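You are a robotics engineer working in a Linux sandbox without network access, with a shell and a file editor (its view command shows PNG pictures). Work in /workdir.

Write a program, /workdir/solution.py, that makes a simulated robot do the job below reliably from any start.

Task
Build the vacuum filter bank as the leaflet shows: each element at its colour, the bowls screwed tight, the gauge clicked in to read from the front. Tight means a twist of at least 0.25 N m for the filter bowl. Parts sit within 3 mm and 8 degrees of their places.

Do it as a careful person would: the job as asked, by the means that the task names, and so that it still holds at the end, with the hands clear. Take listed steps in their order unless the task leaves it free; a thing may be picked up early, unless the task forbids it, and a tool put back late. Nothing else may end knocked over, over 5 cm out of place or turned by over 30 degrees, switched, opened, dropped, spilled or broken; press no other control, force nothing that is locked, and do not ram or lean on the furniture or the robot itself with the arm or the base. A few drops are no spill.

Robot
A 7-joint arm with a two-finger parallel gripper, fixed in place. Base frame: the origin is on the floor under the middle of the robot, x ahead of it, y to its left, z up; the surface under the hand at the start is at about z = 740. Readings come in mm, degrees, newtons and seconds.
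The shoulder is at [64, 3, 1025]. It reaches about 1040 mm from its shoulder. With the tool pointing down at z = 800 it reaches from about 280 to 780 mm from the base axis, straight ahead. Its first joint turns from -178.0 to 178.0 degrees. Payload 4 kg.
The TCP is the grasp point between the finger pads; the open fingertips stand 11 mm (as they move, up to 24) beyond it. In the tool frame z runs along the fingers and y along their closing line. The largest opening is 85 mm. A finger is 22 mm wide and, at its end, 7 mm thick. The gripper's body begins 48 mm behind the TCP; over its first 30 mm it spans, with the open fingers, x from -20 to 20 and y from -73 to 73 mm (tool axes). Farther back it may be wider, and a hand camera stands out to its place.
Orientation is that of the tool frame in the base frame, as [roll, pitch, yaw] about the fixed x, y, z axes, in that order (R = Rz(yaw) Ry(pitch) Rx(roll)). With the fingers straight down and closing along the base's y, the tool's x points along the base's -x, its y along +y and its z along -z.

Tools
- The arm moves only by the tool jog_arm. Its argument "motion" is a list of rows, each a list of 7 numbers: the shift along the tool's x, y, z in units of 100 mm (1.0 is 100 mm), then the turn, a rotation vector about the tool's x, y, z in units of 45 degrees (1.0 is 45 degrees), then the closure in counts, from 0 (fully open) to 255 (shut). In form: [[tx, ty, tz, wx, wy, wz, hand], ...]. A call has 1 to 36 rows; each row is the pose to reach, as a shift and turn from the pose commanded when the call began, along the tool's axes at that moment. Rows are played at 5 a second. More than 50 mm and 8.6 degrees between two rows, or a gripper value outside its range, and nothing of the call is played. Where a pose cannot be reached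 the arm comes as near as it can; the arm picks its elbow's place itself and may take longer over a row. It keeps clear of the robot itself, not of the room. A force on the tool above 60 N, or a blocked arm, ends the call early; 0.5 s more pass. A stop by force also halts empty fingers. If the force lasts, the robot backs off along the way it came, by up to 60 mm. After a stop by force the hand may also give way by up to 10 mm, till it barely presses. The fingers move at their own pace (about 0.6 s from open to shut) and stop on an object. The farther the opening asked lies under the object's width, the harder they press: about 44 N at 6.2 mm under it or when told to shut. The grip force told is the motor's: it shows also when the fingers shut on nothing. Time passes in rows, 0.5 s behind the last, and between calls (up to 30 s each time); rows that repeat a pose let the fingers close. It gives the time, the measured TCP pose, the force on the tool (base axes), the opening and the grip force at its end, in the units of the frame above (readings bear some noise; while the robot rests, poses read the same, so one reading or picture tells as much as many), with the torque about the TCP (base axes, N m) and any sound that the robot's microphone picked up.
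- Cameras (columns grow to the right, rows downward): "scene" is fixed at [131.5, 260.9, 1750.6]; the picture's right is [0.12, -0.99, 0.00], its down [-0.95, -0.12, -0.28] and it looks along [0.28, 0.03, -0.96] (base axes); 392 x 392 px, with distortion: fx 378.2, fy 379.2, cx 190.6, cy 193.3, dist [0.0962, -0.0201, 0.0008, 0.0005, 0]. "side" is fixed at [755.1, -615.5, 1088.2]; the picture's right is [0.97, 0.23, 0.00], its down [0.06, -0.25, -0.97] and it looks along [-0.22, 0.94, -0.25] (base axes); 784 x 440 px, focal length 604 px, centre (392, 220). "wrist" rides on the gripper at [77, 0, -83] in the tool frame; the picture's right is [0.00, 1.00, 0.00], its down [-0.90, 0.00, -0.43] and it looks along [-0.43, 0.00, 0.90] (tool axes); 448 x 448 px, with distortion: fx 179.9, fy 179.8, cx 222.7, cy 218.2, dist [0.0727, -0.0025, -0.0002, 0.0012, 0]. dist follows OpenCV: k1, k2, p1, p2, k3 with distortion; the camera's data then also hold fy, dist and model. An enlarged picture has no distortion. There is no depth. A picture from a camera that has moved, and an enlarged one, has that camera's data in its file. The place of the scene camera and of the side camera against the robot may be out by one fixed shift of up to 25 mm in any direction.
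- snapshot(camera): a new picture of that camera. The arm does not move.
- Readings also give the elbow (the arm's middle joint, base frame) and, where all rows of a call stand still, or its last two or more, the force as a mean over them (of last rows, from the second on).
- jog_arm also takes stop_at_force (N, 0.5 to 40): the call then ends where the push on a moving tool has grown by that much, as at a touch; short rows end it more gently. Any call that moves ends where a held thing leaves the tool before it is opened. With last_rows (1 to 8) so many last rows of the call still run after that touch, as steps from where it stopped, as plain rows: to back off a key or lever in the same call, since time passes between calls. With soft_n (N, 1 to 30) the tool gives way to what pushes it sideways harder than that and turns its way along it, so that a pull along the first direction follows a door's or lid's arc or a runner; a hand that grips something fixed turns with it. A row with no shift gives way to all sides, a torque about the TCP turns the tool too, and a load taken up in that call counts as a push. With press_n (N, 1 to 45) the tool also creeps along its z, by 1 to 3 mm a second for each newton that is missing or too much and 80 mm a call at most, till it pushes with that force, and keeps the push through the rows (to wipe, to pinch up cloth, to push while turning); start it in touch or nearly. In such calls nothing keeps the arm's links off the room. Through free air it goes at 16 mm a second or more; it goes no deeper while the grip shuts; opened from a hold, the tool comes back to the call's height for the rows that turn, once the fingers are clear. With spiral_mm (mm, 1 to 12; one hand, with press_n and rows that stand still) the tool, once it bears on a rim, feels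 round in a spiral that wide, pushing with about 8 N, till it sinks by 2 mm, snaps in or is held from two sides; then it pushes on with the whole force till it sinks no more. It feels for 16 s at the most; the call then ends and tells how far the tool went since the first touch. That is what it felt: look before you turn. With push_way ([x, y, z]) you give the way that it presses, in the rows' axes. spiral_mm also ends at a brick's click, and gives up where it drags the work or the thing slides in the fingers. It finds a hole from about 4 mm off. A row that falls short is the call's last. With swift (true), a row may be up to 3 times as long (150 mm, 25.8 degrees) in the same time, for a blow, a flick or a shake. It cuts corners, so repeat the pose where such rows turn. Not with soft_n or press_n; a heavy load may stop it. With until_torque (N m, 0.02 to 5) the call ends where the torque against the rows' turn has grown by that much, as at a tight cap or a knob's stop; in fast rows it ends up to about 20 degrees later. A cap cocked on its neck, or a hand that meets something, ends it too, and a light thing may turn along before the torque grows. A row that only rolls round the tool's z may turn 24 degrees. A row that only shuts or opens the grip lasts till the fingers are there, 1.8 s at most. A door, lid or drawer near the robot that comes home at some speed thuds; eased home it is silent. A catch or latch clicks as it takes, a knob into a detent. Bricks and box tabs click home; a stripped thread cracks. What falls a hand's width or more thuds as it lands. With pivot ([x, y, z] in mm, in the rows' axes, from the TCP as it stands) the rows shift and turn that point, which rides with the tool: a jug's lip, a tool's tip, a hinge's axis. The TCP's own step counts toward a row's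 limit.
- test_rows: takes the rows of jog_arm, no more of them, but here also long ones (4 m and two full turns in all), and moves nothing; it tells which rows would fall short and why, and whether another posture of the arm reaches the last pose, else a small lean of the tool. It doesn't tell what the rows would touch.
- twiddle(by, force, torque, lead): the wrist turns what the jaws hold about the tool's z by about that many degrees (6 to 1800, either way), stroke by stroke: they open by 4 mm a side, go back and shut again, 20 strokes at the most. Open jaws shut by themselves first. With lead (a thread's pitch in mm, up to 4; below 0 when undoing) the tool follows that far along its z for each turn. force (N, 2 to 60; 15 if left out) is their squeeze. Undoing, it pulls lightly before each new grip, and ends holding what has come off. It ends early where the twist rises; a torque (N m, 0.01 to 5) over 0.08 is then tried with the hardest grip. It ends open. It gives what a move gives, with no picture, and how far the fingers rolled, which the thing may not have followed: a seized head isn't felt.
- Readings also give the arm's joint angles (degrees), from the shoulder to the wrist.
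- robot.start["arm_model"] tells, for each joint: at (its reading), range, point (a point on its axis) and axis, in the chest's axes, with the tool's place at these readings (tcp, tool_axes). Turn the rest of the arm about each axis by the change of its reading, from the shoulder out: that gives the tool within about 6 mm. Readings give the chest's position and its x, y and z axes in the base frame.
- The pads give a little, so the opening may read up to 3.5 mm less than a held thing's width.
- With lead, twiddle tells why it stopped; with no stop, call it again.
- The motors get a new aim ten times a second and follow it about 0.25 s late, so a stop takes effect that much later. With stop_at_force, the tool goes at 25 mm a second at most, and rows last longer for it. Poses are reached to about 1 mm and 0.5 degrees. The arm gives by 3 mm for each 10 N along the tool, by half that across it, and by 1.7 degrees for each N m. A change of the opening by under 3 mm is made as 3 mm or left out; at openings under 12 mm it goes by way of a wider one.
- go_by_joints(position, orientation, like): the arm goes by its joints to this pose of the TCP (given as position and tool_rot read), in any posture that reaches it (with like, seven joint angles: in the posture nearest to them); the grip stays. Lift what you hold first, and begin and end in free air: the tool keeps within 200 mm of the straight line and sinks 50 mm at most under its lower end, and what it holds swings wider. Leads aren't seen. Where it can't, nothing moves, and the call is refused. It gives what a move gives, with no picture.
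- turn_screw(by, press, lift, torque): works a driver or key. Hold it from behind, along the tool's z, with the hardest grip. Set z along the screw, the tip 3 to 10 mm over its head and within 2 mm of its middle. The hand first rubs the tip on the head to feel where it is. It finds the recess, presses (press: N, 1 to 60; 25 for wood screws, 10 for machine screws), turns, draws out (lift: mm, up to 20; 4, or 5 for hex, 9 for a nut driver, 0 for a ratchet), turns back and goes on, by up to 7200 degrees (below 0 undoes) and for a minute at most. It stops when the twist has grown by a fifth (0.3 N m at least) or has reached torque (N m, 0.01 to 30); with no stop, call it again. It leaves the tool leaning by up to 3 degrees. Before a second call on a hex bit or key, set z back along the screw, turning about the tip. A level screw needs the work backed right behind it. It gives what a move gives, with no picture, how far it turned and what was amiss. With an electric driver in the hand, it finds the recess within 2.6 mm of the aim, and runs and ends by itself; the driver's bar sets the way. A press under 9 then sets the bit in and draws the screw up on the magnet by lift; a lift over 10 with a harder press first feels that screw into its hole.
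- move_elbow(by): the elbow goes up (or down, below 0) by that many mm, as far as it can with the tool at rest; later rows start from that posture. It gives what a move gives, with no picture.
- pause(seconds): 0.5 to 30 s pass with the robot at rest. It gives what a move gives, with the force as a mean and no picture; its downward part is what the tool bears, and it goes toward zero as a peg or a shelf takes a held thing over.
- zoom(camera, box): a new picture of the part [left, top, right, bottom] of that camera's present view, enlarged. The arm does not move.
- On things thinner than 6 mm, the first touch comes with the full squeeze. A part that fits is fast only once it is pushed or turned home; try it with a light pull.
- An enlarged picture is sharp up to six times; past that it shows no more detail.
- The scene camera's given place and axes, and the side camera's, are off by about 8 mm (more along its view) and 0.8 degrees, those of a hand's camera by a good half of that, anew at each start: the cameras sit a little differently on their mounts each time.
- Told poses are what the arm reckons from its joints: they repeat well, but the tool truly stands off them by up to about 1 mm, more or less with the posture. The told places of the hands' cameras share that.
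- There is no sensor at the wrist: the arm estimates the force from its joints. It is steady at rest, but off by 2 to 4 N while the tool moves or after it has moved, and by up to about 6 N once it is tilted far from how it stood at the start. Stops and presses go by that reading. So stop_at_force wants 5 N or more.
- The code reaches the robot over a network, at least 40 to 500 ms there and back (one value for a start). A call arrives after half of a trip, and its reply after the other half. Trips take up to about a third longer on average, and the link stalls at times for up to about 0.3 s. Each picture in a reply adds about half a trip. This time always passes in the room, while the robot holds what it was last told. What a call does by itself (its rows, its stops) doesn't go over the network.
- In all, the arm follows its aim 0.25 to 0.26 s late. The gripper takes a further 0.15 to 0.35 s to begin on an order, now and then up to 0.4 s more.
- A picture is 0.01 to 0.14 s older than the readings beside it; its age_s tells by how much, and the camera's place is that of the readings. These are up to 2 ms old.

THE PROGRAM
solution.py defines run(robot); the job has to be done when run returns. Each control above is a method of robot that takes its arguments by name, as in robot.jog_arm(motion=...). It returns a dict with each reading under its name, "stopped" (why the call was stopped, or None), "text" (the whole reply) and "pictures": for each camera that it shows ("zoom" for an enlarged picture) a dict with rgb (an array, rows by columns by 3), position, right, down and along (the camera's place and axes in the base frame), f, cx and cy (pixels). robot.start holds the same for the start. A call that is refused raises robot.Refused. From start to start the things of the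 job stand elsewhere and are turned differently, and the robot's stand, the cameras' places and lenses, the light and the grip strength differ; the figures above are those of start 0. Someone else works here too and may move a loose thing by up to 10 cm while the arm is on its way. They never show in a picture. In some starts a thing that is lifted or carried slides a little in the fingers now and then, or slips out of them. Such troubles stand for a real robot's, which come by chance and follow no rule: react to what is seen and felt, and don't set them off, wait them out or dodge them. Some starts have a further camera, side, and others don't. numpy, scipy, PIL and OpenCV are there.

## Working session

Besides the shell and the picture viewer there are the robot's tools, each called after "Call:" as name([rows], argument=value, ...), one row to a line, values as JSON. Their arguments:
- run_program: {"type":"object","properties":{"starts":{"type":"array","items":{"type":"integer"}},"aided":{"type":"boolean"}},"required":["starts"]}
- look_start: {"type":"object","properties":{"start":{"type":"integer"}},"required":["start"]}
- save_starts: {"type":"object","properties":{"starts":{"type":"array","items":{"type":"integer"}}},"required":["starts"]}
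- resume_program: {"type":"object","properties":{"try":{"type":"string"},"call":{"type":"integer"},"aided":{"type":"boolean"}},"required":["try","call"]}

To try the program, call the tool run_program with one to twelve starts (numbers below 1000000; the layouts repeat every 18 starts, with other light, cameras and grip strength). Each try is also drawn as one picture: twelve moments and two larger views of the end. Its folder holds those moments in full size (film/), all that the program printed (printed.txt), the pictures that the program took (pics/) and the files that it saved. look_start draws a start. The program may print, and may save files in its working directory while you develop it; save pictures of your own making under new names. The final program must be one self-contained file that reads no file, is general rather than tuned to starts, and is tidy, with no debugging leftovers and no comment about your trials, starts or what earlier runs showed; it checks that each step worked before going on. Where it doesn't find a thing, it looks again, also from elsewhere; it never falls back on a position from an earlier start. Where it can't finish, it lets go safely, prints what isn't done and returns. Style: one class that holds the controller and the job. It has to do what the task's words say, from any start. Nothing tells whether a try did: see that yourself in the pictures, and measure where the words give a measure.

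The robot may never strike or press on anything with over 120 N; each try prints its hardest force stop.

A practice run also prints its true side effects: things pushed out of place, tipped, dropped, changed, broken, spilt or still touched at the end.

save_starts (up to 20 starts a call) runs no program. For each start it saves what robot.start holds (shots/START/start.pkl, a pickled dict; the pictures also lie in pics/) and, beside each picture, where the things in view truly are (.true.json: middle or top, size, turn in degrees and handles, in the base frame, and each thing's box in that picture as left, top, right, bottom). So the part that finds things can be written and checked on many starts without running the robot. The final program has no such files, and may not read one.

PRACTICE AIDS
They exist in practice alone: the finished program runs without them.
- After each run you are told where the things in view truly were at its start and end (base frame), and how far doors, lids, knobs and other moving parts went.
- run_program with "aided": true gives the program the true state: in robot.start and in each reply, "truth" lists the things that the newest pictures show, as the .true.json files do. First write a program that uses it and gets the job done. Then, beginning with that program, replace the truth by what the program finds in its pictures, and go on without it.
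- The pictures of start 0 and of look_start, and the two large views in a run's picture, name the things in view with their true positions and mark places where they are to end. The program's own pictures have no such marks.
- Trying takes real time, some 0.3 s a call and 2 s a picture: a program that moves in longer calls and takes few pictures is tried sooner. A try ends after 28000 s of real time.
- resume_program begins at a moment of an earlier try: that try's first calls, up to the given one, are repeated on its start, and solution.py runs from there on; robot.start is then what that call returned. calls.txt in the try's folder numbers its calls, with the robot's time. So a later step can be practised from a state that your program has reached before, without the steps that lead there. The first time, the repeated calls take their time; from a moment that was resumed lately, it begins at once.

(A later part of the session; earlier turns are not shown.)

```bash
cd /workdir && wc -l src/*.py && cat src/50_find.py
```

```text
    58 src/10_geom.py
    54 src/20_cam.py
   269 src/30_edges.py
    42 src/40_models.py
    71 src/45_parts.py
   264 src/50_find.py
   156 src/60_arm.py
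    85 src/65_grip.py
   225 src/70_job.py
   183 src/75_scene.py
   222 src/80_handle.py
   253 src/85_fit.py
   142 src/90_run.py
  2024 total


# ---------------------------------------------------------------- finding things in pictures

def colour_at(view, points):
    return sample(view.rgb, project(view, points))


def label_colours(view, T):
    """The colour of each station's label, for a manifold at T."""
    eye, colours = apply(inverse(T), view.camera[:3, 3]), []
    for points in map(label_points, STATIONS):
        hidden = hidden_by(MANIFOLD, points, eye)
        colours.append(np.median(colour_at(view, apply(T, points if hidden.all() else points[~hidden])), axis=0))
    return np.array(colours)


def level_places(view, step, mask=None, z=TABLE_Z):
    """Places on the table, step pixels apart, that the view shows (where a mask is set)."""
    pixels = np.stack(np.meshgrid(np.arange(0, view.size[0], step), np.arange(0, view.size[1], step)), -1)
    pixels = pixels.reshape(-1, 2)
    if mask is not None:
        pixels = pixels[sample(mask.astype(np.float32), pixels) > 0.5]
    places = on_level(view, pixels, z)
    places[:, 2] = TABLE_Z
    distance = np.hypot(places[:, 0], places[:, 1])
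    return places[(distance > 240) & (distance < 1020) & (places[:, 0] > -0.35 * distance)]


def find_level(shape, view, places, yaws, lean=np.eye(4), loose=0.01):
    """Poses of a large thing that stands level on the table, the best borne out first: (support, pose)."""
    scale = float(pixels_per_mm(view, places.mean(0))) if len(places) else 1.0
    attitudes, blockers, results = [turn(z=yaw) @ lean for yaw in yaws], [view.hand], []
    for _, T in search(shape, attitudes, places, view, direction_map(view, max(1.5, 3 * scale)), 8, 25.0):
        T = fit(shape, T, [view], (15, 15, loose, 0.01, 0.01, 5), (8, 6, 4, 3, 2), lambda _: blockers)
        results.append((edge_support(shape, T, view, blockers, tolerance=1.5), T))
    return sorted(results, key=lambda result: -result[0])


def find_manifold(view, least):
    """The manifold's pose in a wide view, with at least that support and a label at each station, or None."""
    step = max(3, int(6 * pixels_per_mm(view, on_level(view, view.size / 2, TABLE_Z))))
    for support, T in find_level(MANIFOLD, view, level_places(view, step), range(0, 360, 5), loose=15.0):
        labels = label_colours(view, T) + 3.0
        bare = colour_at(view, apply(T, [((a + b) / 2, -44, 8) for a, b in zip(STATIONS, STATIONS[1:])])).mean(0) + 3.0
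        contrasts = np.linalg.norm(np.log(labels / bare), axis=1)
        if support > least and contrasts.min() > 0.2 and np.ptp(tint(labels), axis=0).min() > 0.3:
            return T
    return None


def calibrate(views, poses, T, blockers):
    """Fit the hand camera's true seat and the manifold's pose T to views of it from several sides.

    poses: the manifold's pose as each view alone shows it.  Gives the seat, in the told camera's frame, and T.
    """
    spread, state = (8, 8, 12, 1, 1, 1, 20, 20, 2, 0.05, 0.05, 5), np.zeros(12)

    def unpack(v):
        return shift(*v[:3]) @ turn(*v[3:6]), shift(*v[6:9]) @ T @ turn(*v[9:])

    for reach in (1.5, 1.2, 1.0, 0.7):
        matches = [match_edges(MANIFOLD, at, view, blockers(view), reach) for view, at in zip(views, poses)]
        local = [apply(inverse(at), match.points) for match, at in zip(matches, poses)]

        def residuals(step):
            seat, placed = unpack(state + step)
            return np.concatenate([misfit(match, apply(placed, points), match.view.told @ seat)
                                   for match, points in zip(matches, local)])

        for width in (4.0, 1.0, 0.4):
            state = state + robust_step(residuals, np.concatenate([m.weights for m in matches]), spread, state, width)
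        seat, placed = unpack(state)
        poses = [placed] * len(views)
        for view in views:
            view.camera = view.told @ seat
    return seat, placed


def ground(points, fixtures):
    """The height of what lies under each point: the table or a fixed thing on it."""
    z = np.full(len(points), TABLE_Z)
    for shape, T in fixtures:
        local = apply(inverse(T), points)[:, :2]
        for low, high in shape.boxes:
            over = np.all((local > low[:2]) & (local < high[:2]), axis=1)
            z[over] = np.maximum(z[over], TABLE_Z + high[2])
    return z


def tint(colour):
    """A colour's red and blue against its green, whatever its brightness."""
    red, green, blue = np.moveaxis(np.asarray(colour) + 0.02, -1, 0)
    return np.stack([np.log(red / green), np.log(blue / green)], -1)


def part_colour(kind, T, view, blockers=()):
    """The colour that a part at T shows, or None where its coloured surface is out of sight."""
    points = apply(T, kind.paint[~hidden_by(kind.shape, kind.paint, apply(inverse(T), view.camera[:3, 3]))])
    points = points[unhidden(view, points, blockers)] if len(points) else points
    return np.median(colour_at(view, points), axis=0) if len(points) > 5 else None


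def white_of(labels):
    return labels[labels.min(1).argmax()]


def station_for(colour, labels):
    """The number of the station whose label has this colour, or a paler one of its hue; None if there is none."""
    white = white_of(labels)
    wanted, shown = tint(labels / white), tint(colour / white)
    wanted *= np.clip(wanted @ shown / ((wanted ** 2).sum(1) + 1e-6), 1.0, 3.0)[:, None]
    gaps = np.linalg.norm(shown - wanted, axis=1) / (0.25 + 0.4 * np.linalg.norm(wanted, axis=1))
    k = int(gaps.argmin())
    return k if gaps[k] < 1 and colour.max() > 0.3 * labels[k].max() else None


def right_colour(kind, colour, labels):
    """Whether a part of that kind can have the colour, in the light that the labels show."""
    if colour is None:
        return kind in (RING, TUBE, GAUGE)
    if kind is ELEMENT:
        return station_for(colour, labels) is not None
    shade = colour / white_of(labels)
    plain = kind is RING or np.linalg.norm(tint(shade)) < 0.45
    return plain and (shade.mean() < 0.9 if kind is BOWL else shade.mean() > 0.3 if kind is GAUGE else True)


def perforation(T, view, blockers):
    """How plainly the rows of holes of a core tube at T show, from 0 to 1; None where its side does not."""
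    eye = apply(inverse(T), view.camera[:3, 3])
    angles = math.atan2(eye[1], eye[0]) + np.radians(np.arange(-50, 51, 5.0))[:, None]
    heights = np.arange(6.0, TUBE.height - 6.0, HOLE_PITCH / 8)
    points = apply(T, np.stack(np.broadcast_arrays(8.0 * np.cos(angles), 8.0 * np.sin(angles), heights), -1))
    pixels, seen = project(view, points), unhidden(view, points.reshape(-1, 3), blockers).reshape(points.shape[:2])
    seen = seen[:, :-8] & seen[:, 4:-4] & seen[:, 8:]
    if seen.mean() < 0.25 or np.linalg.norm(pixels[:, 8:] - pixels[:, :-8], axis=2).mean() < 4.5:
        return None
    tone = np.log(sample(view.rgb, pixels).mean(2) + 10.0)
    half, full = (np.mean((tone[:, :-8] - other)[seen] ** 2) for other in (tone[:, 4:-4], tone[:, 8:]))
    return float(max(half - full, 0.0) / (half + full + 0.004))


def part_support(kind, T, view, blockers, tolerance=0.5):
    """How well a view bears out a part at T: by its edges and, for a core tube, by its holes."""
    support = edge_support(kind.shape, T, view, blockers, tolerance)
    holes = perforation(T, view, blockers) if kind is TUBE and support > 0.15 else None
    return support if holes is None else support * min(0.3 + 1.5 * holes, 1.25)


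def find_parts(kind, view, fixtures, labels, blockers=(), near=None, within=None):
    """Poses in which a view may show a part of that kind, the best borne out first: (support, pose)."""
    scale = float(pixels_per_mm(view, on_level(view, view.size / 2, TABLE_Z)))
    field, blockers, found = direction_map(view, max(1.0, 1.2 * scale)), [view.hand, *blockers], []
    busy = cv2.blur(np.abs(field[1:-1, 1:-1]), (1 + int(1.3 * kind.width * scale),) * 2) > 0.06
    for tilt in kind.rests:
        rest, level = set_on_origin(kind, turn(y=tilt)) @ turn(y=tilt), tilt % 180 == 0
        step = max(2, round((1.8 if level and kind is TUBE else 2.8) * scale))
        places = level_places(view, step, busy, TABLE_Z + 4 + apply(rest, kind.middle)[2])
        if near is not None:
            places = places[np.linalg.norm(places[:, :2] - near[:2], axis=1) < within]
        places[:, 2] = ground(places, fixtures)
        count = 1 + int(35 * math.sin(math.radians(tilt))) // (2 if kind.either_way and tilt == 90 else 1)
        attitudes = [turn(z=yaw) @ rest for yaw in np.arange(count) / count * (180 if kind.either_way and tilt == 90 else 360)]
        for _, T in search(kind.shape, attitudes, places, view, field, 5, 0.6 * kind.width):
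            rise, lean = (2.0 * scale, 0.01) if level else (0.5, 0.5) if kind is TUBE else (2.0 * scale, 4.0)
            T = fit(kind.shape, T, [view], (4, 4, rise, lean, lean, 6), (3, 2, 1.5, 1), lambda _: blockers, kind.middle)
            if right_colour(kind, part_colour(kind, T, view, blockers), labels):
                found.append((part_support(kind, T, view, blockers, 0.6) * (1 - tilt / 900), T))
    return sorted(found, key=lambda result: -result[0])


def red_of(view, labels):
    """Where a view shows the red that only the rings have."""
    return view.open * (tint((view.rgb + 5.0) / white_of(labels))[..., 0] > 0.5)


def red_patches(view, labels):
    """The places where a wide view shows about as much red as a ring has: (support, point)."""
    stats = cv2.connectedComponentsWithStats(red_of(view, labels).astype(np.uint8))[2][1:]
    points = on_level(view, stats[:, :2] + stats[:, 2:4] / 2, TABLE_Z + 20.0)
    areas = stats[:, 4] / pixels_per_mm(view, points) ** 2
    return [(min(area, 800.0) / 400.0, point) for area, point in zip(areas, points) if 100.0 < area < 2600.0]


def find_ring(views, labels, near):
    """The pose near a point in which a ring's wall runs best through the red of the views, and the share of red."""
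    reds = [(view, red_of(view, labels), float(pixels_per_mm(view, near))) for view in views]
    wall = RING.paint[::2] - RING.middle
    centre, across, heights = np.array([*near[:2], TABLE_Z + 36.0]), np.arange(-6, 7), np.arange(-8, 9)
    attitudes = [turn(z=yaw) @ turn(y=tilt) for tilt in range(0, 91, 15)
                 for yaw in np.linspace(0, 360, 1 + int(23 * math.sin(math.radians(tilt))), endpoint=False)]
    for step in (4.5, 2.0, 0.8):
        centres = centre + step * np.array(list(itertools.product(across, across, heights)))
        blurred = [(view, cv2.GaussianBlur(red, (0, 0), (1.2 + 0.25 * step) * scale)) for view, red, scale in reds]
        scores = np.array([np.mean([sample(red, project(view, centres[:, None] + apply(attitude, wall))).mean(1)
                                    for view, red in blurred], axis=0) for attitude in attitudes])
        k, at = np.unravel_index(scores.argmax(), scores.shape)
        centre, attitude, across, heights = centres[at], attitudes[k], np.arange(-2, 3), np.arange(-3, 4)
        attitudes = [attitude @ turn(step * x, step * y) for x in range(-3, 4) for y in range(-3, 4)]
    return shift(*centre) @ attitude @ shift(*-RING.middle), float(scores.max())


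def at_true_height(kind, T, views, blockers):
    """A pose seen in the first view, slid along its line of sight to where the views bear it out best."""
    sight = views[0].camera[:3, 3] - middle_of(kind, T)
    poses = [shift(*(rise * sight / sight[2])) @ T for rise in range(-12, 50, 2)]
    return max(poses, key=lambda P: sum(part_support(kind, P, view, blockers(view), 1.0) for view in views))


def shifted_to_fit(kind, T, view, blockers, offsets=((0.0, 0.0),)):
    """A part's pose slid over the table, from each of some offsets, to fit one view: the best support and its pose."""
    spread = (2, 2, 0.02, 0.02, 0.02, 0.02 if abs(T[2, 2]) > 0.99 else 2)
    poses = [fit(kind.shape, shift(*offset) @ T, [view], spread, (2, 1.5, 1, 0.7, 0.6), blockers, kind.middle)
             for offset in offsets]
    return max(((part_support(kind, P, view, blockers(view)), P) for P in poses), key=lambda result: result[0])


def at_rest(kind, T):
    """A pose turned about the part's middle to stand upright or to lie level; None if it is far from both."""
    axis, middle = T[:3, 2], middle_of(kind, T)
    goal = UP if axis[2] > 0.7 else unit(axis * (1, 1, 0))
    if angle_between(axis, goal) > 15.0 or not (goal is UP or kind in (TUBE, ELEMENT)):
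        return None
    return shift(*middle) @ turn(*unit(np.cross(axis, goal)) * angle_between(axis, goal)) @ shift(*-middle) @ T


def settle(kind, T, views, blockers):
    """A part's pose fitted to close views, and its support; one that fits as well at rest is taken to be so."""
    def support(P):
        return float(np.mean([part_support(kind, P, view, blockers(view)) for view in views]))

    def lowest(P):
        return apply(P, kind.skin)[:, 2].min() - TABLE_Z

    def refit(P, rise):
        spread = (2, 2, rise, 0.001, 0.001, 0.001 if P[2, 2] > 0.7 else 4.0)
        return fit(kind.shape, P, views, spread, (2, 1.5, 1, 0.7, 0.6), blockers, kind.middle)

    free = fit(kind.shape, T, views, (5, 5, 8, 12, 12, 12), (3, 2, 1.5, 1, 0.7, 0.6), blockers, kind.middle)
    if kind.either_way and free[2, 2] < 0:
        free = free @ kind.other_way
    choices = [(0.0, free)]
    for P in [refit(P, 3.0) for P in (at_rest(kind, free), at_rest(kind, T)) if P is not None]:
        bonus = 0.02 + 0.05 * (angle_between(P[:3, 2], free[:3, 2]) < 2.5)
        gap = min((level - lowest(P) for level in (0.0, BOARD_TOP, STAND_TOP)), key=abs)
        choices += [(bonus + 0.06, refit(shift(z=gap) @ P, 0.001))] + [(bonus, P)] * int(abs(gap) > 1.8)
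    T = max(choices, key=lambda choice: choice[0] + support(choice[1]) - (lowest(choice[1]) < -1.5))[1]
    return T, float(np.mean([shifted_to_fit(kind, T, view, blockers)[0] for view in views]))


def read_dial(T, view):
    """The gauge's pose with its -y toward the dial's foot, going by the red needle; None if that does not show."""
    angles = np.radians(np.arange(0, 360, 1.0))[:, None]
    radii = np.linspace(5, 12, 15)
    points = apply(T, np.stack([radii * np.cos(angles), radii * np.sin(angles), 0 * angles * radii + GAUGE.height], -1))
    if angle_between(T[:3, 2], view.camera[:3, 3] - T[:3, 3]) > 65 or not unhidden(view, points[:, -1], [view.hand]).all():
        return None
    redness = tint(colour_at(view, points) + 10.0)[..., 0].mean(1)
    redness -= np.median(redness)
    if redness.max() < 0.15:
        return None
    weights = np.maximum(redness - 0.5 * redness.max(), 0.0)
    return T @ turn(z=math.degrees(np.angle(weights @ np.exp(1j * angles[:, 0]))) - NEEDLE_AT_REST)
```

```bash
cd /workdir && cat src/75_scene.py src/45_parts.py
```

```text
    # ------------------------------------------------------------ the fixed things

    def locate_manifold(self):
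        """Look round from high up till the manifold is found."""
        first = np.clip(stance(self.arm, self.tool)[0], -45.0, 45.0)
        for bearing, distance in [(first, 400.0), *itertools.product((10, 42, -25, -60), (420.0, 500.0))]:
            self.move(stance_pose(self.arm, bearing, distance, SAFE_Z), step=42.0)
            guess = find_manifold(self.snapshot(), 0.45)
            if guess is not None:
                bearing, distance = stance(self.arm, guess)[:2]
                self.move(stance_pose(self.arm, bearing, np.clip(distance - 60.0, 330.0, 520.0), SAFE_Z), step=42.0)
                self.manifold = find_manifold(self.zoom(guess[:3, 3], 440.0), 0.55)
                if self.manifold is not None:
                    return
        raise RuntimeError("the manifold is not to be seen")

    def calibrate_camera(self):
        """View the manifold from all round, to learn how the hand camera truly sits and what the labels' colours are."""
        views, poses = [], []
        for lean, spin in (((0, 0), 0), ((0, -32), 0), ((0, -10), 90), ((30, 0), 80), ((-30, 0), -80), ((0, -10), -90)):
            view = self.look(apply(self.manifold, (0, 0, BAR_TOP)), 290.0, 240.0, lean, spin)
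            T = fit(MANIFOLD, self.manifold, [view], (10, 10, 12, 1, 1, 2), (8, 6, 4, 3, 2, 1.5, 1), lambda v: [v.hand])
            if edge_support(MANIFOLD, T, view, [view.hand]) < 0.5:
                T = find_manifold(view, 0.55)
            if T is not None:
                views.append(view)
                poses.append(T)
        if len(views) < 4:
            raise RuntimeError("the manifold is not seen well enough")
        level = shift(*self.manifold[:2, 3], TABLE_Z) @ turn(z=heading(self.manifold[:3, 0]))
        self.camera_seat, self.manifold = calibrate(views, poses, level, lambda v: [v.hand])
        self.mount = self.mount @ self.camera_seat
        self.labels = np.median([label_colours(view, self.manifold) for view in views], axis=0)

    def calibrate_jaws(self):
        """Look at the fingers, to learn how far to the side of the told TCP they truly meet."""
        self.set_jaws(40.0)
        view = self.zoom(self.tool[:3, 3], 90.0)
        view.camera = self.mount
        T = fit(finger_sides(self.width), np.eye(4), [view], (2, 3, 0.01, 0.01, 0.01, 0.01), (2.5, 1.5, 1, 0.7, 0.5))
        if edge_support(finger_sides(self.width), T, view) < 0.5:
            raise RuntimeError("the fingers are not seen well enough")
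        self.jaws = self.jaws @ shift(y=T[1, 3])
        self.mount = shift(y=-T[1, 3]) @ self.mount
        self.note(self.reply)

    def locate_leaflet(self):
        """Find the leaflet, which stands tall enough to be in the hand's way."""
        site, found = self.site(), [(0.4, None)]
        for x in (0, -250, 250):
            view = self.look(apply(site, (x, 240, 60)), 620.0, 470.0, (0, -28))
            yaws = heading(site[:3, 0]) + np.arange(-45, 46, 3)
            found += find_level(LEAFLET, view, level_places(view, 5), yaws, LEAFLET_LEAN)
            support, T = max(found, key=lambda result: result[0])
            self.leaflet = [] if T is None else [(LEAFLET, T)]
            if support > 0.55:
                return support

    def note_board(self, view):
        """Add a parts board that the view shows, if it is a new one."""
        view = blanked(view, self.leaflet + [(MANIFOLD, self.manifold)])
        yaws = heading(self.site()[:3, 0]) + np.arange(-45, 46, 3)
        for support, T in find_level(BOARD, view, level_places(view, 6), yaws)[:1]:
            if support > 0.62 and all(np.linalg.norm(T[:3, 3] - known[:3, 3]) > 200 for _, known in self.boards):
                has_stands = edge_support(RING_STANDS, T, view, [view.hand], 1.5) > 0.45
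                self.boards.append((BOARD, T))
                self.fittings.append((RING_STANDS if has_stands else GAUGE_BLOCK, T))

    # ------------------------------------------------------------ the parts

    def lacking(self, kind):
        return (1 if kind is GAUGE else len(STATIONS)) - sum(part.kind is kind for part in self.parts)

    def forget(self, part):
        """Strike a part from the known ones; the search for it will begin where it last was."""
        self.parts = [other for other in self.parts if other is not part]
        self.astray = np.array([*middle_of(part.kind, part.pose)[:2], TABLE_Z])

    def in_the_way(self, kind, but=None):
        """The known things that a loose part of that kind cannot reach into."""
        fittings = [(shape, T) for shape, T in self.fittings if not (kind is GAUGE and shape is GAUGE_BLOCK)]
        return fittings + [(MANIFOLD, self.manifold)] + self.standing(but)

    def without_known(self, view, kind, on_fixtures):
        """The view with what is known already left out; a ring may lie right on a fixed thing."""
        known = self.standing() if kind is RING or on_fixtures else self.in_the_way(kind)
        return blanked(view, [view.hand] + [(BOARD_RIM, T) for _, T in self.boards] + self.leaflet + known)

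    def blockers(self, but=None):
        """A function that gives, for a view, all that may hide a part in it."""
        return lambda view: [view.hand, (MANIFOLD, self.manifold)] + self.fittings + self.standing(but)

    def survey(self, thorough=False):
        """Look over the table till no part is lacking, first where one has gone astray."""
        rounds = [apply(self.site(), [(x, y, 0) for x, y in spots]) for spots in SURVEY_SPOTS]
        if self.astray is not None:
            rounds, self.astray, thorough = [[self.astray]] + rounds, None, True
        for spots in rounds:
            if not any(map(self.lacking, KINDS)):
                return
            views = []
            for spot in spots:
                self.persist(lambda: views.append(self.look(spot, 440.0, 380.0, (0, -8))), tries=2)
            for view in views:
                if len(self.boards) < 2:
                    self.note_board(view)
                self.recheck(view)
            tried = {kind.name: [] for kind in KINDS}
            for rule, kind in itertools.product([(0.42, 7, False), (0.3, 2, False)] + [(0.45, 2, True)] * thorough, KINDS):
                self.collect(kind, views, tried[kind.name], *rule)

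    def recheck(self, view):
        """Examine anew the loose parts that a wide view ought to show and does not."""
        for part in [part for part in self.parts if not part.placed and part is not self.held]:
            kind, blockers = part.kind, self.blockers(but=part)(view) + self.leaflet
            T = fit(kind.shape, part.pose, [view], (1.5, 1.5, 0.01, 0.01, 0.01, 0.01), (2.5, 1.5), lambda _: blockers)
            if visible_edges(kind.shape, T, view, blockers)[2] > 0.6 and part_support(kind, T, view, blockers) < 0.36:
                self.forget(part)
                self.persist(self.examine, kind, middle_of(kind, part.pose))

    def collect(self, kind, views, tried, least, most, on_fixtures):
        """Examine up to so many sightings of a kind in wide views, the likeliest first, till none of it is lacking."""
        if not self.lacking(kind):
            return
        sightings = [(support, middle_of(kind, T)) for view in views for support, T in
                     find_parts(kind, self.without_known(view, kind, on_fixtures), self.fixtures(), self.labels)]
        for support, middle in sorted(sightings, key=lambda sighting: -sighting[0]):
            taken = tried + [middle_of(part.kind, part.pose) for part in self.parts if not part.placed]
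            if support < least or not self.lacking(kind) or not most:
                break
            if self.on_bench(middle) and all(np.linalg.norm((middle - other)[:2]) > 0.4 * kind.width + 8 for other in taken):
                tried.append(middle)
                most -= 1
                self.persist(self.examine, kind, middle, tries=2)

    def on_bench(self, point):
        local = apply(inverse(self.bench()), point)[:2]
        return np.all(local > BENCH[0]) and np.all(local < BENCH[1])

    def examine(self, kind, middle):
        """Look closely from two sides; a part of that kind that is there joins the known ones.  Gives it, or None."""
        def sightings(view):
            alike = [(kind.shape, part.pose) for part in self.parts if part.kind is kind]
            found = find_parts(kind, blanked(view, self.leaflet + alike), self.fixtures(), self.labels, self.standing(),
                               middle, 30.0)
            return [T for _, T in found[:5]] if found and found[0][0] > 0.3 else []

        size, leans = kind.size + 65.0, VANTAGES[self.vain_searches % len(VANTAGES)]
        first = self.look(middle, size, 215.0, leans[0])
        poses = sightings(first)
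        second = self.look(middle_of(kind, poses[0]) if poses else middle, size, 215.0, leans[1])
        return self.admit(kind, poses, [first, second]) or self.admit(kind, sightings(second), [second, first])

    def admit(self, kind, poses, views):
        """Make a known part of the one of these poses, seen in the first view, that both views bear out; else None."""
        blockers, solid = self.blockers(), self.boards + self.in_the_way(kind)
        fits = [settle(kind, at_true_height(kind, T, views, blockers), views, blockers) for T in poses]
        fits = [(support, T) for T, support in fits if support > 0.45 and clearance(kind.balls, [T], solid) > -3.0]
        if not fits:
            return None
        support, T = max(fits, key=lambda result: result[0])
        colours = [part_colour(kind, T, view, blockers(view)) for view in views]
        if not all(right_colour(kind, colour, self.labels) for colour in colours):
            return None
        part = Record(kind=kind, pose=T, support=support, placed=False, done=False, station=None, dial_read=False, mishaps=0)
        if kind is ELEMENT:
            part.station = station_for(np.mean(colours, axis=0), self.labels)
            if part.station is None or any(other.kind is kind and other.station == part.station for other in self.parts):
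                return None
        if kind is GAUGE:
            readings = [reading for reading in (read_dial(T, view) for view in views) if reading is not None]
            if readings:
                part.pose, part.dial_read = readings[0], True
            elif T[2, 2] > 0.9:
                return None
        for station in range(len(STATIONS)) if kind in (RING, TUBE, ELEMENT) else ():
            home = self.manifold @ seat_of(kind, station)
            on_boss = kind is RING and np.linalg.norm((middle_of(kind, T) - home[:3, 3])[:2]) < 17.0
            if part.station in (None, station) and not self.fitted(kind, station) and (on_boss or at_home(kind, home, T)):
                part.placed, part.done, part.station = True, at_home(kind, home, T), station
        self.parts.append(part)
        return part


def make_kind(name, shape, paint, rests, width, wall, bites, hover, entry, seat, lands=4.0, either_way=False):
    """A kind of part.

    paint: circles (radius, z) on the surface that bears its colour.  rests: the tilts that it can come to rest in.
    width, wall: its width between the jaws and the stretch of its axis that has this width.
    bites: where on its axis the pads take it and how far their tips pass that point, the best first.
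    hover, entry, seat: the heights of its foot over the table where its mate shows under it, where it meets it
    and where it is home.  lands: how far over home it may come to rest once it has found its mate.
    either_way: its two ends are alike.
    """
    skin = [circle_points(0, 0, r, z, 16) for _, _, r, bottom, top in (*shape.cylinders, *shape.glass)
            for z in np.linspace(bottom, top, 2 + int((top - bottom) / 10))]
    skin, height = np.concatenate(skin), shape.bounds[1, 2]
    return Record(name=name, shape=shape, paint=np.concatenate([circle_points(0, 0, r, z, 24) for r, z in paint]),
                  rests=rests, width=width, wall=wall, bites=bites, hover=hover, entry=entry, seat=seat,
                  lands=lands, either_way=either_way,
                  height=height, middle=height / 2 * UP, skin=skin, balls=np.column_stack([skin, np.zeros(len(skin))]),
                  other_way=shift(z=height) @ turn(y=180), size=float(np.linalg.norm(np.ptp(shape.bounds, axis=0)[1:])))


def hollow(outer, inner, height, bevel=0.0):
    return make_shape(cylinders=[(0, 0, outer, 0, height)], bore=inner if height < inner else 0.0,
                      circles=[(0, 0, r, z) for r in (outer, inner) for z in (bevel, height - bevel)])


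RING = make_kind(
    "seal ring", hollow(26.0, 20.8, 5.0, bevel=0.7), paint=[(23.4, 2.5)], rests=(), either_way=True,
    width=52.0, wall=(0, 5), bites=[], hover=76.0, entry=BOSS_TOP, seat=BAR_TOP)
TUBE = make_kind(
    "core tube", hollow(7.9, 5.25, 50.0), paint=[(6.5, 0), (6.5, 50)], rests=(0, 90), either_way=True,
    width=16.0, wall=(0, 50), bites=[(37, 10), (34, 4), (32, 1), (32, -2), (20, 0)], hover=80.0, entry=SPIGOT_TOP, seat=BOSS_TOP)
ELEMENT = make_kind(
    "filter element", hollow(16.15, 9.1, 42.0), paint=[(12.5, 0), (16.0, 21), (12.5, 42)], rests=(0, 18, 90), either_way=True,
    width=32.9, wall=(0, 42), bites=[(31, 10), (29, 4)], hover=150.0, entry=BOSS_TOP + TUBE.height, seat=BOSS_TOP)
BOWL = make_kind(
    "filter bowl",
    make_shape(cylinders=[(0, 0, 25.8, 0, 12.1)], glass=[(0, 0, 24.5, 12.1, 60), (0, 0, 22, 60, 68.4)],
               dome=(15.5, 60, 9), circles=[(0, 0, r, z) for r in (25.8, 21.2) for z in (0, 12.1)]),
    paint=[(23.4, 0), (25.8, 6), (23.4, 12.1)], rests=(0, 91, 180),
    width=49.0, wall=(13, 60), bites=[(47, 9), (40, 8)], hover=125.0, entry=BOSS_TOP, seat=BAR_TOP + RING.height, lands=7.0)
GAUGE = make_kind(
    "vacuum gauge",
    make_shape(cylinders=[(0, 0, 19.9, 17.5, 34), (0, 0, 18, 34, 35), (0, 0, 7, 11, 17.5), (0, 0, 4.9, 0, 11)],
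               circles=[(0, 0, 18, 35), (0, 0, 19.75, 34), (0, 0, 19.75, 17.5), (0, 0, 4.9, 0)]),
    paint=[(5, 35), (12, 35)], rests=(0, 50, 90, 180),
    width=40.0, wall=(17.5, 34), bites=[(26, 10), (26, 5)], hover=70.0, entry=SOCKET_TOP, seat=SOCKET_TOP - 11.0)
KINDS = (RING, TUBE, ELEMENT, BOWL, GAUGE)
NEEDLE_AT_REST = 210.0
HOLE_PITCH = 6.67
THREAD_PITCH, THREAD_TURN = 2.0, 1080.0


def seat_of(kind, station):
    return shift(SEATS[station], 0.0, kind.seat)


def at_home(kind, home, T):
    """Whether a part at T sits in the seat that is at home."""
    off, height = twist_of(inverse(home) @ T)[0], 4.5 if kind in (TUBE, ELEMENT) else 2.4
    return np.hypot(*off[:2]) < 2.0 and abs(off[2]) < height and angle_between(T[:3, 2], UP) < 5.0


def middle_of(kind, T):
    return apply(T, kind.middle)


def set_on_origin(kind, T):
    """The shift that brings a part's middle over the origin and its lowest point to height nil."""
    return shift(*-middle_of(kind, T)[:2], -apply(T, kind.skin)[:, 2].min())
```

```bash
cd /workdir && cat src/65_grip.py src/80_handle.py
```

```text
# ---------------------------------------------------------------- ways to hold a part

PAD_HALF_WIDTH, PAD_LENGTH = 11.0, 36.0
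JAW_PLAY, SQUEEZE, APPROACH = 11.0, 12.0, 85.0
STEEPEST = 77.0
RING_WALL, RING_FACES = 9.0, 6.2
HANGING_RING = shift(z=tip_reach(RING.height) + 18.0) @ turn(x=90) @ shift(*-RING.middle)
HOLD_VIEW = 170.0

# How a part may have moved between the pads: the spread of its pose, the swings to try, and the doubt about it.
SLIPS = (((0.02, 0.25, 3, 0.02, 0.02, 0.02), (0,), 0.0), ((3, 0.25, 3, 0.3, 5, 0.3), (0, -9, 9, -22, 22), 0.1))
RING_SLIPS = (((2, 0.25, 1, 5, 5, 5), (0, -9, 9, -22, 22), 0.0),)


def make_grip(T, width, cost, lean=0.0, short=0.0, slack=0.0):
    """A way to hold a part: the tool's pose in the part's frame and the width between the pads.

    lean: of the fingers from the part's axis.  short: how far over its seat the part has to be let go.
    slack: how far the rounded fingertips may seem to reach into what the part rests on.
    """
    return Record(pose=T, width=width, cost=cost, lean=lean, short=short, slack=slack, play=min(JAW_PLAY, width - 1.5))


def ring_grips():
    """A ring is taken by its wall, so that it stays round: on its stand with the outer finger slanting under it."""
    def by_wall(side, tilt, depth):
        return (shift(z=RING.height / 2) @ POINT_DOWN @ shift(y=23.3 * side) @ turn(x=tilt * side)
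                @ shift(y=-1.5 * side, z=depth - tip_reach(RING_WALL)))

    return [grip for side in (-1, 1) for grip in (make_grip(by_wall(side, 32.0, 5.3), RING_WALL, 0.0, short=11.5, slack=4.0),
                                                  make_grip(by_wall(side, 0.0, 2.2), RING_WALL, 3.0, short=25.5, slack=0.5))]


def end_grips(kind):
    """A part with flat ends that lies against something can be taken by these ends."""
    return [make_grip(shift(*kind.middle) @ turn(x=90) @ shift(x=aside, z=0.3 * kind.width - less - tip_reach(kind.height)),
                      kind.height, 8.0 + abs(aside) / 30 + 0.4 * less, lean=90.0)
            for aside in (0, -6, 6) for less in (0, 5)]


def grips_for(kind):
    """Ways to take a part."""
    if kind is RING:
        return ring_grips()
    low, high = kind.wall
    axis, tips, grips = np.linspace(low, high, 50)[:, None] * UP, tip_reach(kind.width), []
    for lean, (rank, (at, depth)) in itertools.product(range(-150, 151, 15), enumerate(kind.bites)):
        T = shift(z=at) @ turn(y=lean) @ POINT_DOWN @ shift(z=depth - tips)
        x, _, z = apply(inverse(T), axis).T
        on_pad = (np.abs(x) < PAD_HALF_WIDTH) & (z < tips) & (z > tips - PAD_LENGTH)
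        if on_pad.mean() >= min(10.0 / (high - low), 0.75):
            grips.append(make_grip(T, kind.width, 0.5 * rank, abs(lean)))
    return grips + ([] if kind is BOWL else end_grips(kind))


def bowl_grip_height(turned):
    """The TCP's height over the seat, for a grip on a bowl that has been screwed on by so many degrees."""
    at, depth = BOWL.bites[0]
    return at - depth + tip_reach(BOWL.width) + THREAD_PITCH * max(THREAD_TURN - turned, 0.0) / 360


def slant(tool):
    """How far the fingers point off straight down."""
    return angle_between(tool[:3, 2], -UP)


def presenting(kind, in_hand, lying=False):
    """The tool pose that stands a held part on the origin, or lays it there.

    A ring is let go from as low as the fingers can get, and aslant if it hangs on edge, so that it falls flat.
    """
    axis = (POINT_DOWN @ in_hand)[:3, 2]
    goal = unit(axis * (1, 1, 0)) + UP * (kind is RING) if lying else UP
    tool = turn(*unit(np.cross(axis, goal)) * angle_between(axis, goal)) @ POINT_DOWN
    tool = set_on_origin(kind, tool @ in_hand) @ tool
    if kind is RING:
        tool = shift(z=max(4.0 - lowest_point(hand_balls(round(2 * RING_WALL)), tool), 0.0)) @ tool
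    return tool


def facing_hand(kind, in_hand):
    """A held part's pose, named so that a part with like ends has its top toward the hand."""
    return in_hand @ kind.other_way if kind.either_way and in_hand[2, 2] > 0 else in_hand

    # ------------------------------------------------------------ taking and setting down

    def room(self, poses, openings, part):
        """The gap round the hand in these poses; fixed things, whose places are sure, may come nearer."""
        balls = np.concatenate([hand_balls(round(opening)) for opening in openings])
        fixed = clearance(balls, poses, self.surroundings() + self.fixtures(), 4.0) - 0.3
        return min(clearance(balls, poses, self.leaflet + self.standing(part), 10.0) - 1.5, 3.0 * fixed)

    def plan_grip(self, part):
        """The best grip for a part, or None: along its axis if it can go to its seat so, else one to set it up by."""
        kind, styles, grips = part.kind, grips_for(part.kind), []
        ends = [np.eye(4), kind.other_way] if kind.either_way else [np.eye(4)]
        spins = [turn(z=heading(part.pose[2, :3]) + spin) for spin in range(0, 360, 15)]
        for spin, end, (style, grip) in itertools.product(spins, ends, enumerate(styles)):
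            grip = Record(**{**vars(grip), "pose": spin @ end @ grip.pose, "direct": grip.lean == 0, "style": style})
            tool = part.pose @ grip.pose
            if slant(tool) > STEEPEST or abs(tool[2, 1]) > (0.8 if grip.direct else 0.52):
                continue
            if grip.direct and kind is GAUGE:
                grip.direct = part.dial_read and self.seating(part, grip, inverse(grip.pose), SOCKET) is not None
            if not grip.direct:
                grip.cost += 12.0 + (grip.lean / 50) ** 2 if grip.lean < STEEPEST else 24.0 + ((grip.lean - 90) / 50) ** 2
                grip.cost += 20.0 * tool[2, 1] ** 2
            grip.cost += (slant(tool) / 40) ** 2
            grips.append(grip)
        tools = [part.pose @ grip.pose for grip in grips]

        @functools.lru_cache(maxsize=None)
        def can_set_down(style):
            return self.staging(part, styles[style], facing_hand(kind, inverse(styles[style].pose))) is not None

        def room(k):
            grip, opening = grips[k], grips[k].width + grips[k].play
            way = [tools[k] @ shift(z=-back) for back in (grip.slack, 15, 30, 50, APPROACH)] + [shift(z=40) @ tools[k]]
            gap = self.room(way[:1], [opening, grip.width], part)
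            if gap <= 0 or (kind is not RING and clearance(hand_balls(round(opening)), way[:1], [(kind.shape, part.pose)]) < 1):
                return 0.0
            gap = min(gap, self.room(way[1:], [opening], part))
            return gap if gap > 0 and (grip.direct or can_set_down(grip.style)) else 0.0

        strain = postures(self.arm, [tool @ shift(z=-APPROACH) for tool in tools])[1]
        k = self.easiest(tools, [grip.cost for grip in grips] + 0.3 * strain, room)
        return None if k is None else grips[k]

    def make_way(self, part):
        """Set aside the loose neighbour that keeps the hand from a part; if there is none, forget the part."""
        known = self.parts
        gaps = [(clearance(part.kind.balls, [part.pose], [(other.kind.shape, other.pose)], 80.0), other) for other in known
                if other is not part and not other.placed and other.kind is not RING]
        near = [other for gap, other in sorted(gaps, key=lambda pair: pair[0]) if gap < 80.0]
        self.parts = [other for other in known if not any(other is neighbour for neighbour in near)]
        helps = bool(near) and self.plan_grip(part) is not None
        self.parts = known
        for other in near if helps else ():
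            grip = self.plan_grip(other)
            if grip is not None:
                self.crowded.append(middle_of(part.kind, part.pose))
                self.pick(other, grip)
                self.set_down()
                return
        self.forget(part)
        raise RuntimeError(f"no way to take the {part.kind.name}")

    def pick(self, part, grip):
        """Take a part and lift it clear."""
        kind = part.kind
        self.opening = grip.width + grip.play
        self.travel(part.pose @ grip.pose @ shift(z=-APPROACH))
        self.confirm(part, self.zoom(middle_of(kind, part.pose), kind.size + 65.0))
        grasp = part.pose @ grip.pose
        self.around = self.opening
        if self.feel(grasp @ shift(z=-22.0)) or self.feel(grasp):
            self.shunned.append(grasp)
            self.forget(part)
            raise RuntimeError(f"the hand met something on its way to the {kind.name}")
        self.set_jaws(grip.width - SQUEEZE)
        if abs(self.width - grip.width + 1.0) > 4.0:
            self.shunned.append(grasp)
            self.forget(part)
            raise RuntimeError(f"the jaws did not shut on the {kind.name}")
        self.note_hold(part, grip)
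        self.held, self.around = part, None
        if self.feel(shift(z=25.0) @ self.tool, force=15.0):
            raise RuntimeError(f"the {kind.name} did not come up")

    def note_hold(self, part, grip):
        """Measure how a part sits in the shut jaws while it still rests at its known height."""
        kind = part.kind
        view = self.zoom(middle_of(kind, part.pose), HOLD_VIEW)
        centring = middle_of(kind, inverse(grip.pose))[1] - middle_of(kind, inverse(view.tool) @ part.pose)[1]
        T = shift(*(centring * view.tool[:3, 1])) @ part.pose
        T = fit(kind.shape, T, [view], (1, 1, 0.02, 0.02, 0.02, 0.02), (1.5, 1, 0.7, 0.5), self.blockers(but=part))
        part.grip, part.in_hand = grip, facing_hand(kind, inverse(view.tool) @ T)
        part.support = part_support(kind, T, view, [view.hand], 0.35)

    def confirm(self, part, view):
        """Refine a part's place by a view from the hand's way to it; if it is no longer there, forget it."""
        support, T = shifted_to_fit(part.kind, part.pose, view, self.blockers(but=part), NEARBY)
        if support < max(0.33, 0.5 * part.support):
            self.forget(part)
            raise RuntimeError(f"the {part.kind.name} is not where it was")
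        part.pose = T

    def check_hold(self, view):
        """Measure how the held part sits in the jaws, between which it may have slid or swung."""
        part, kind = self.held, self.held.kind
        view = Record(**{**vars(view), "camera": self.mount, "hand": (view.hand[0], np.eye(4))})
        fingers, pads = [view.hand], np.array([0.0, 0.0, tip_reach(part.grip.width) - 6.0])
        down, results = view.tool[:3, :3].T @ -UP * (1, 0, 1), []
        for spread, swings, doubt in RING_SLIPS if kind is RING else SLIPS:
            for slide, swing in itertools.product((0, 3, 7, 12), swings):
                T = shift(*(pads + slide * down)) @ turn(y=swing) @ shift(*-pads) @ part.in_hand
                T = fit(kind.shape, T, [view], spread, (2.5, 1.5, 1, 0.7, 0.5), lambda _: fingers, apply(inverse(T), pads))
                results.append((part_support(kind, T, view, fingers, 0.35) - doubt - 0.03 * bool(slide or swing), T))
        support, T = max(results, key=lambda result: result[0])
        if support < np.clip(0.7 * part.support, 0.22, 0.35):
            raise RuntimeError(f"the {kind.name} is not seen in the hand")
        dial = read_dial(T, view) if kind is GAUGE else None
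        part.in_hand = T if dial is None else dial
        return support

    def seating(self, part, grip, in_hand, station):
        """The best tool pose that has a part at its seat on the manifold, or None; a held gauge has to face the front."""
        home = self.manifold @ seat_of(part.kind, station)
        spins = [0] if part.kind is GAUGE and not part.placed else range(0, 360, 15)
        tools = [home @ turn(z=spin) @ inverse(in_hand) for spin in spins]
        aside = [np.linalg.norm((apply(tool, self.mount[:3, 3]) - apply(self.site(), (0, -60, 0)))[:2]) / 60
                 for tool in tools]
        k = self.easiest(tools, aside, lambda k: self.room(
            [shift(z=grip.short + up) @ tools[k] @ shift(z=-grip.slack) for up in (3, 20, 45)], [grip.width + grip.play], part))
        return None if k is None else tools[k]

    def free_spots(self, part, radius):
        """Level spots in easy reach, among the fixed things, with room for a part and the fingers; the best first."""
        corners = np.concatenate([apply(T, [(x, y, 0) for x in shape.bounds[:, 0] for y in shape.bounds[:, 1]])
                                  for shape, T in self.fixtures()] + [[T[:3, 3]] for _, T in self.leaflet])
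        known = cv2.convexHull(corners[:, :2].astype(np.float32))
        spots = apply(self.site(), list(itertools.product(range(-465, 466, 15), range(-165, 181, 15), [0])))
        rims = spots[:, None] + circle_points(0, 0, radius + 8.0, 0, 12)
        heights = ground(rims.reshape(-1, 3), self.fixtures()).reshape(len(spots), -1)
        spots[:, 2], reach = heights[:, 0], np.linalg.norm((spots - self.arm.shoulder)[:, :2], axis=1)
        gaps = np.min([shape_distance(shape, apply(inverse(T), spots + 6.0 * UP)) - radius + 20.0 * (things is self.fittings)
                       for things in (self.fittings, self.leaflet + self.standing(part) + [(MANIFOLD, self.manifold)])
                       for shape, T in things], axis=0)
        free = (np.ptp(heights, axis=1) < 0.5) & (spots[:, 2] < TABLE_Z + 10) & (np.abs(reach - 500) < 165) & (gaps > 28)
        costs = ((reach - 500) / 120) ** 2 + 40.0 / gaps.clip(1, 60) + np.linalg.norm(spots - part.pose[:3, 3], axis=1) / 250
        chosen = []
        for k in np.flatnonzero(free)[np.argsort(costs[free])]:
            if (len(chosen) < 25 and cv2.pointPolygonTest(known, spots[k, :2], True) > radius / 2
                    and all(np.linalg.norm(spots[k] - spot) > 35.0 for spot, _ in chosen)
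                    and all(np.linalg.norm((spots[k] - spot)[:2]) > 70.0 for spot in self.crowded)):
                chosen.append((spots[k], costs[k]))
        return chosen

    def staging(self, part, grip, in_hand):
        """The best tool pose that sets a held part down within easy reach, or None.

        The part is stood up if the grip allows it, else laid so that its top does not point away from the robot.
        """
        kind = part.kind
        lying = angle_between(in_hand[:3, 2], -UP) > STEEPEST + 6
        base = presenting(kind, in_hand, lying)
        choices = list(itertools.product(self.free_spots(part, max(kind.width, kind.height * lying) / 2), range(0, 360, 20)))
        tools = [shift(*spot) @ turn(z=spin) @ base for (spot, _), spin in choices]
        if not tools:
            return None

        def room(k):
            way = [shift(z=up) @ tools[k] for up in (0, 30, 60)] + [tools[k] @ shift(z=-back) for back in (25, 50)]
            return self.room(way, [grip.width + grip.play], part)

        outward = np.array([(tool @ in_hand)[:3, 2] @ unit(tool[:3, 3] - self.arm.shoulder) for tool in tools])
        k = self.easiest(tools, [cost for (_, cost), _ in choices] + 6.0 * lying * np.maximum(outward, 0.0), room)
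        return None if k is None else tools[k]

    def set_down(self):
        """Set the held part on a free spot, and find it there."""
        part, kind = self.held, self.held.kind
        tool = self.staging(part, part.grip, part.in_hand)
        if tool is None:
            for spot, _ in self.free_spots(part, 20.0)[:1]:
                self.travel(stance_pose(self.arm, *stance(self.arm, shift(*spot))[:2], CARRY_Z + 60.0))
            return self.drop_off()
        self.travel(shift(z=75.0) @ tool)
        planned = tool @ part.in_hand
        if kind is not RING:
            try:
                self.check_hold(self.zoom(apply(self.tool, middle_of(kind, part.in_hand)), HOLD_VIEW))
            except RuntimeError:
                return self.drop_off()
            tool = planned @ turn(z=heading((inverse(planned) @ tool @ part.in_hand)[:3, 0])) @ inverse(part.in_hand)
            self.move(shift(z=72.0) @ tool)
        if self.feel(shift(z=9.0) @ tool, step=5.0):
            self.crowded.append(planned[:3, 3])
            raise RuntimeError(f"something is in the way of setting the {kind.name} down")
        self.feel(shift(z=-4.0 * (kind is not RING)) @ tool, force=6.0, step=1.5)
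        self.let_go()
        self.forget(part)
        return self.examine(kind, middle_of(kind, planned))

    def drop_off(self):
        """Let the held part down on what is under it, however it sits in the jaws; it has to be found anew."""
        part = self.held
        self.feel(shift(z=TABLE_Z - self.tool[2, 3]) @ self.tool, 6.0, 3.0)
        self.play([shift(z=3.0) @ self.tool] * 2)
        self.let_go()
        self.forget(part)

    def leave(self, station=None):
        """Count the held part as standing where the hand has it, or as placed at a station."""
        part, self.held = self.held, None
        part.pose = self.tool @ part.in_hand
        if station is not None:
            part.pose, part.placed, part.station = self.manifold @ seat_of(part.kind, station), True, station

    def let_go(self, station=None):
        """Open the jaws and draw the fingers back."""
        part = self.held
        self.leave(station)
        self.set_jaws(part.grip.width + part.grip.play)
        self.move(self.tool @ shift(z=-50.0), step=12.0)
```

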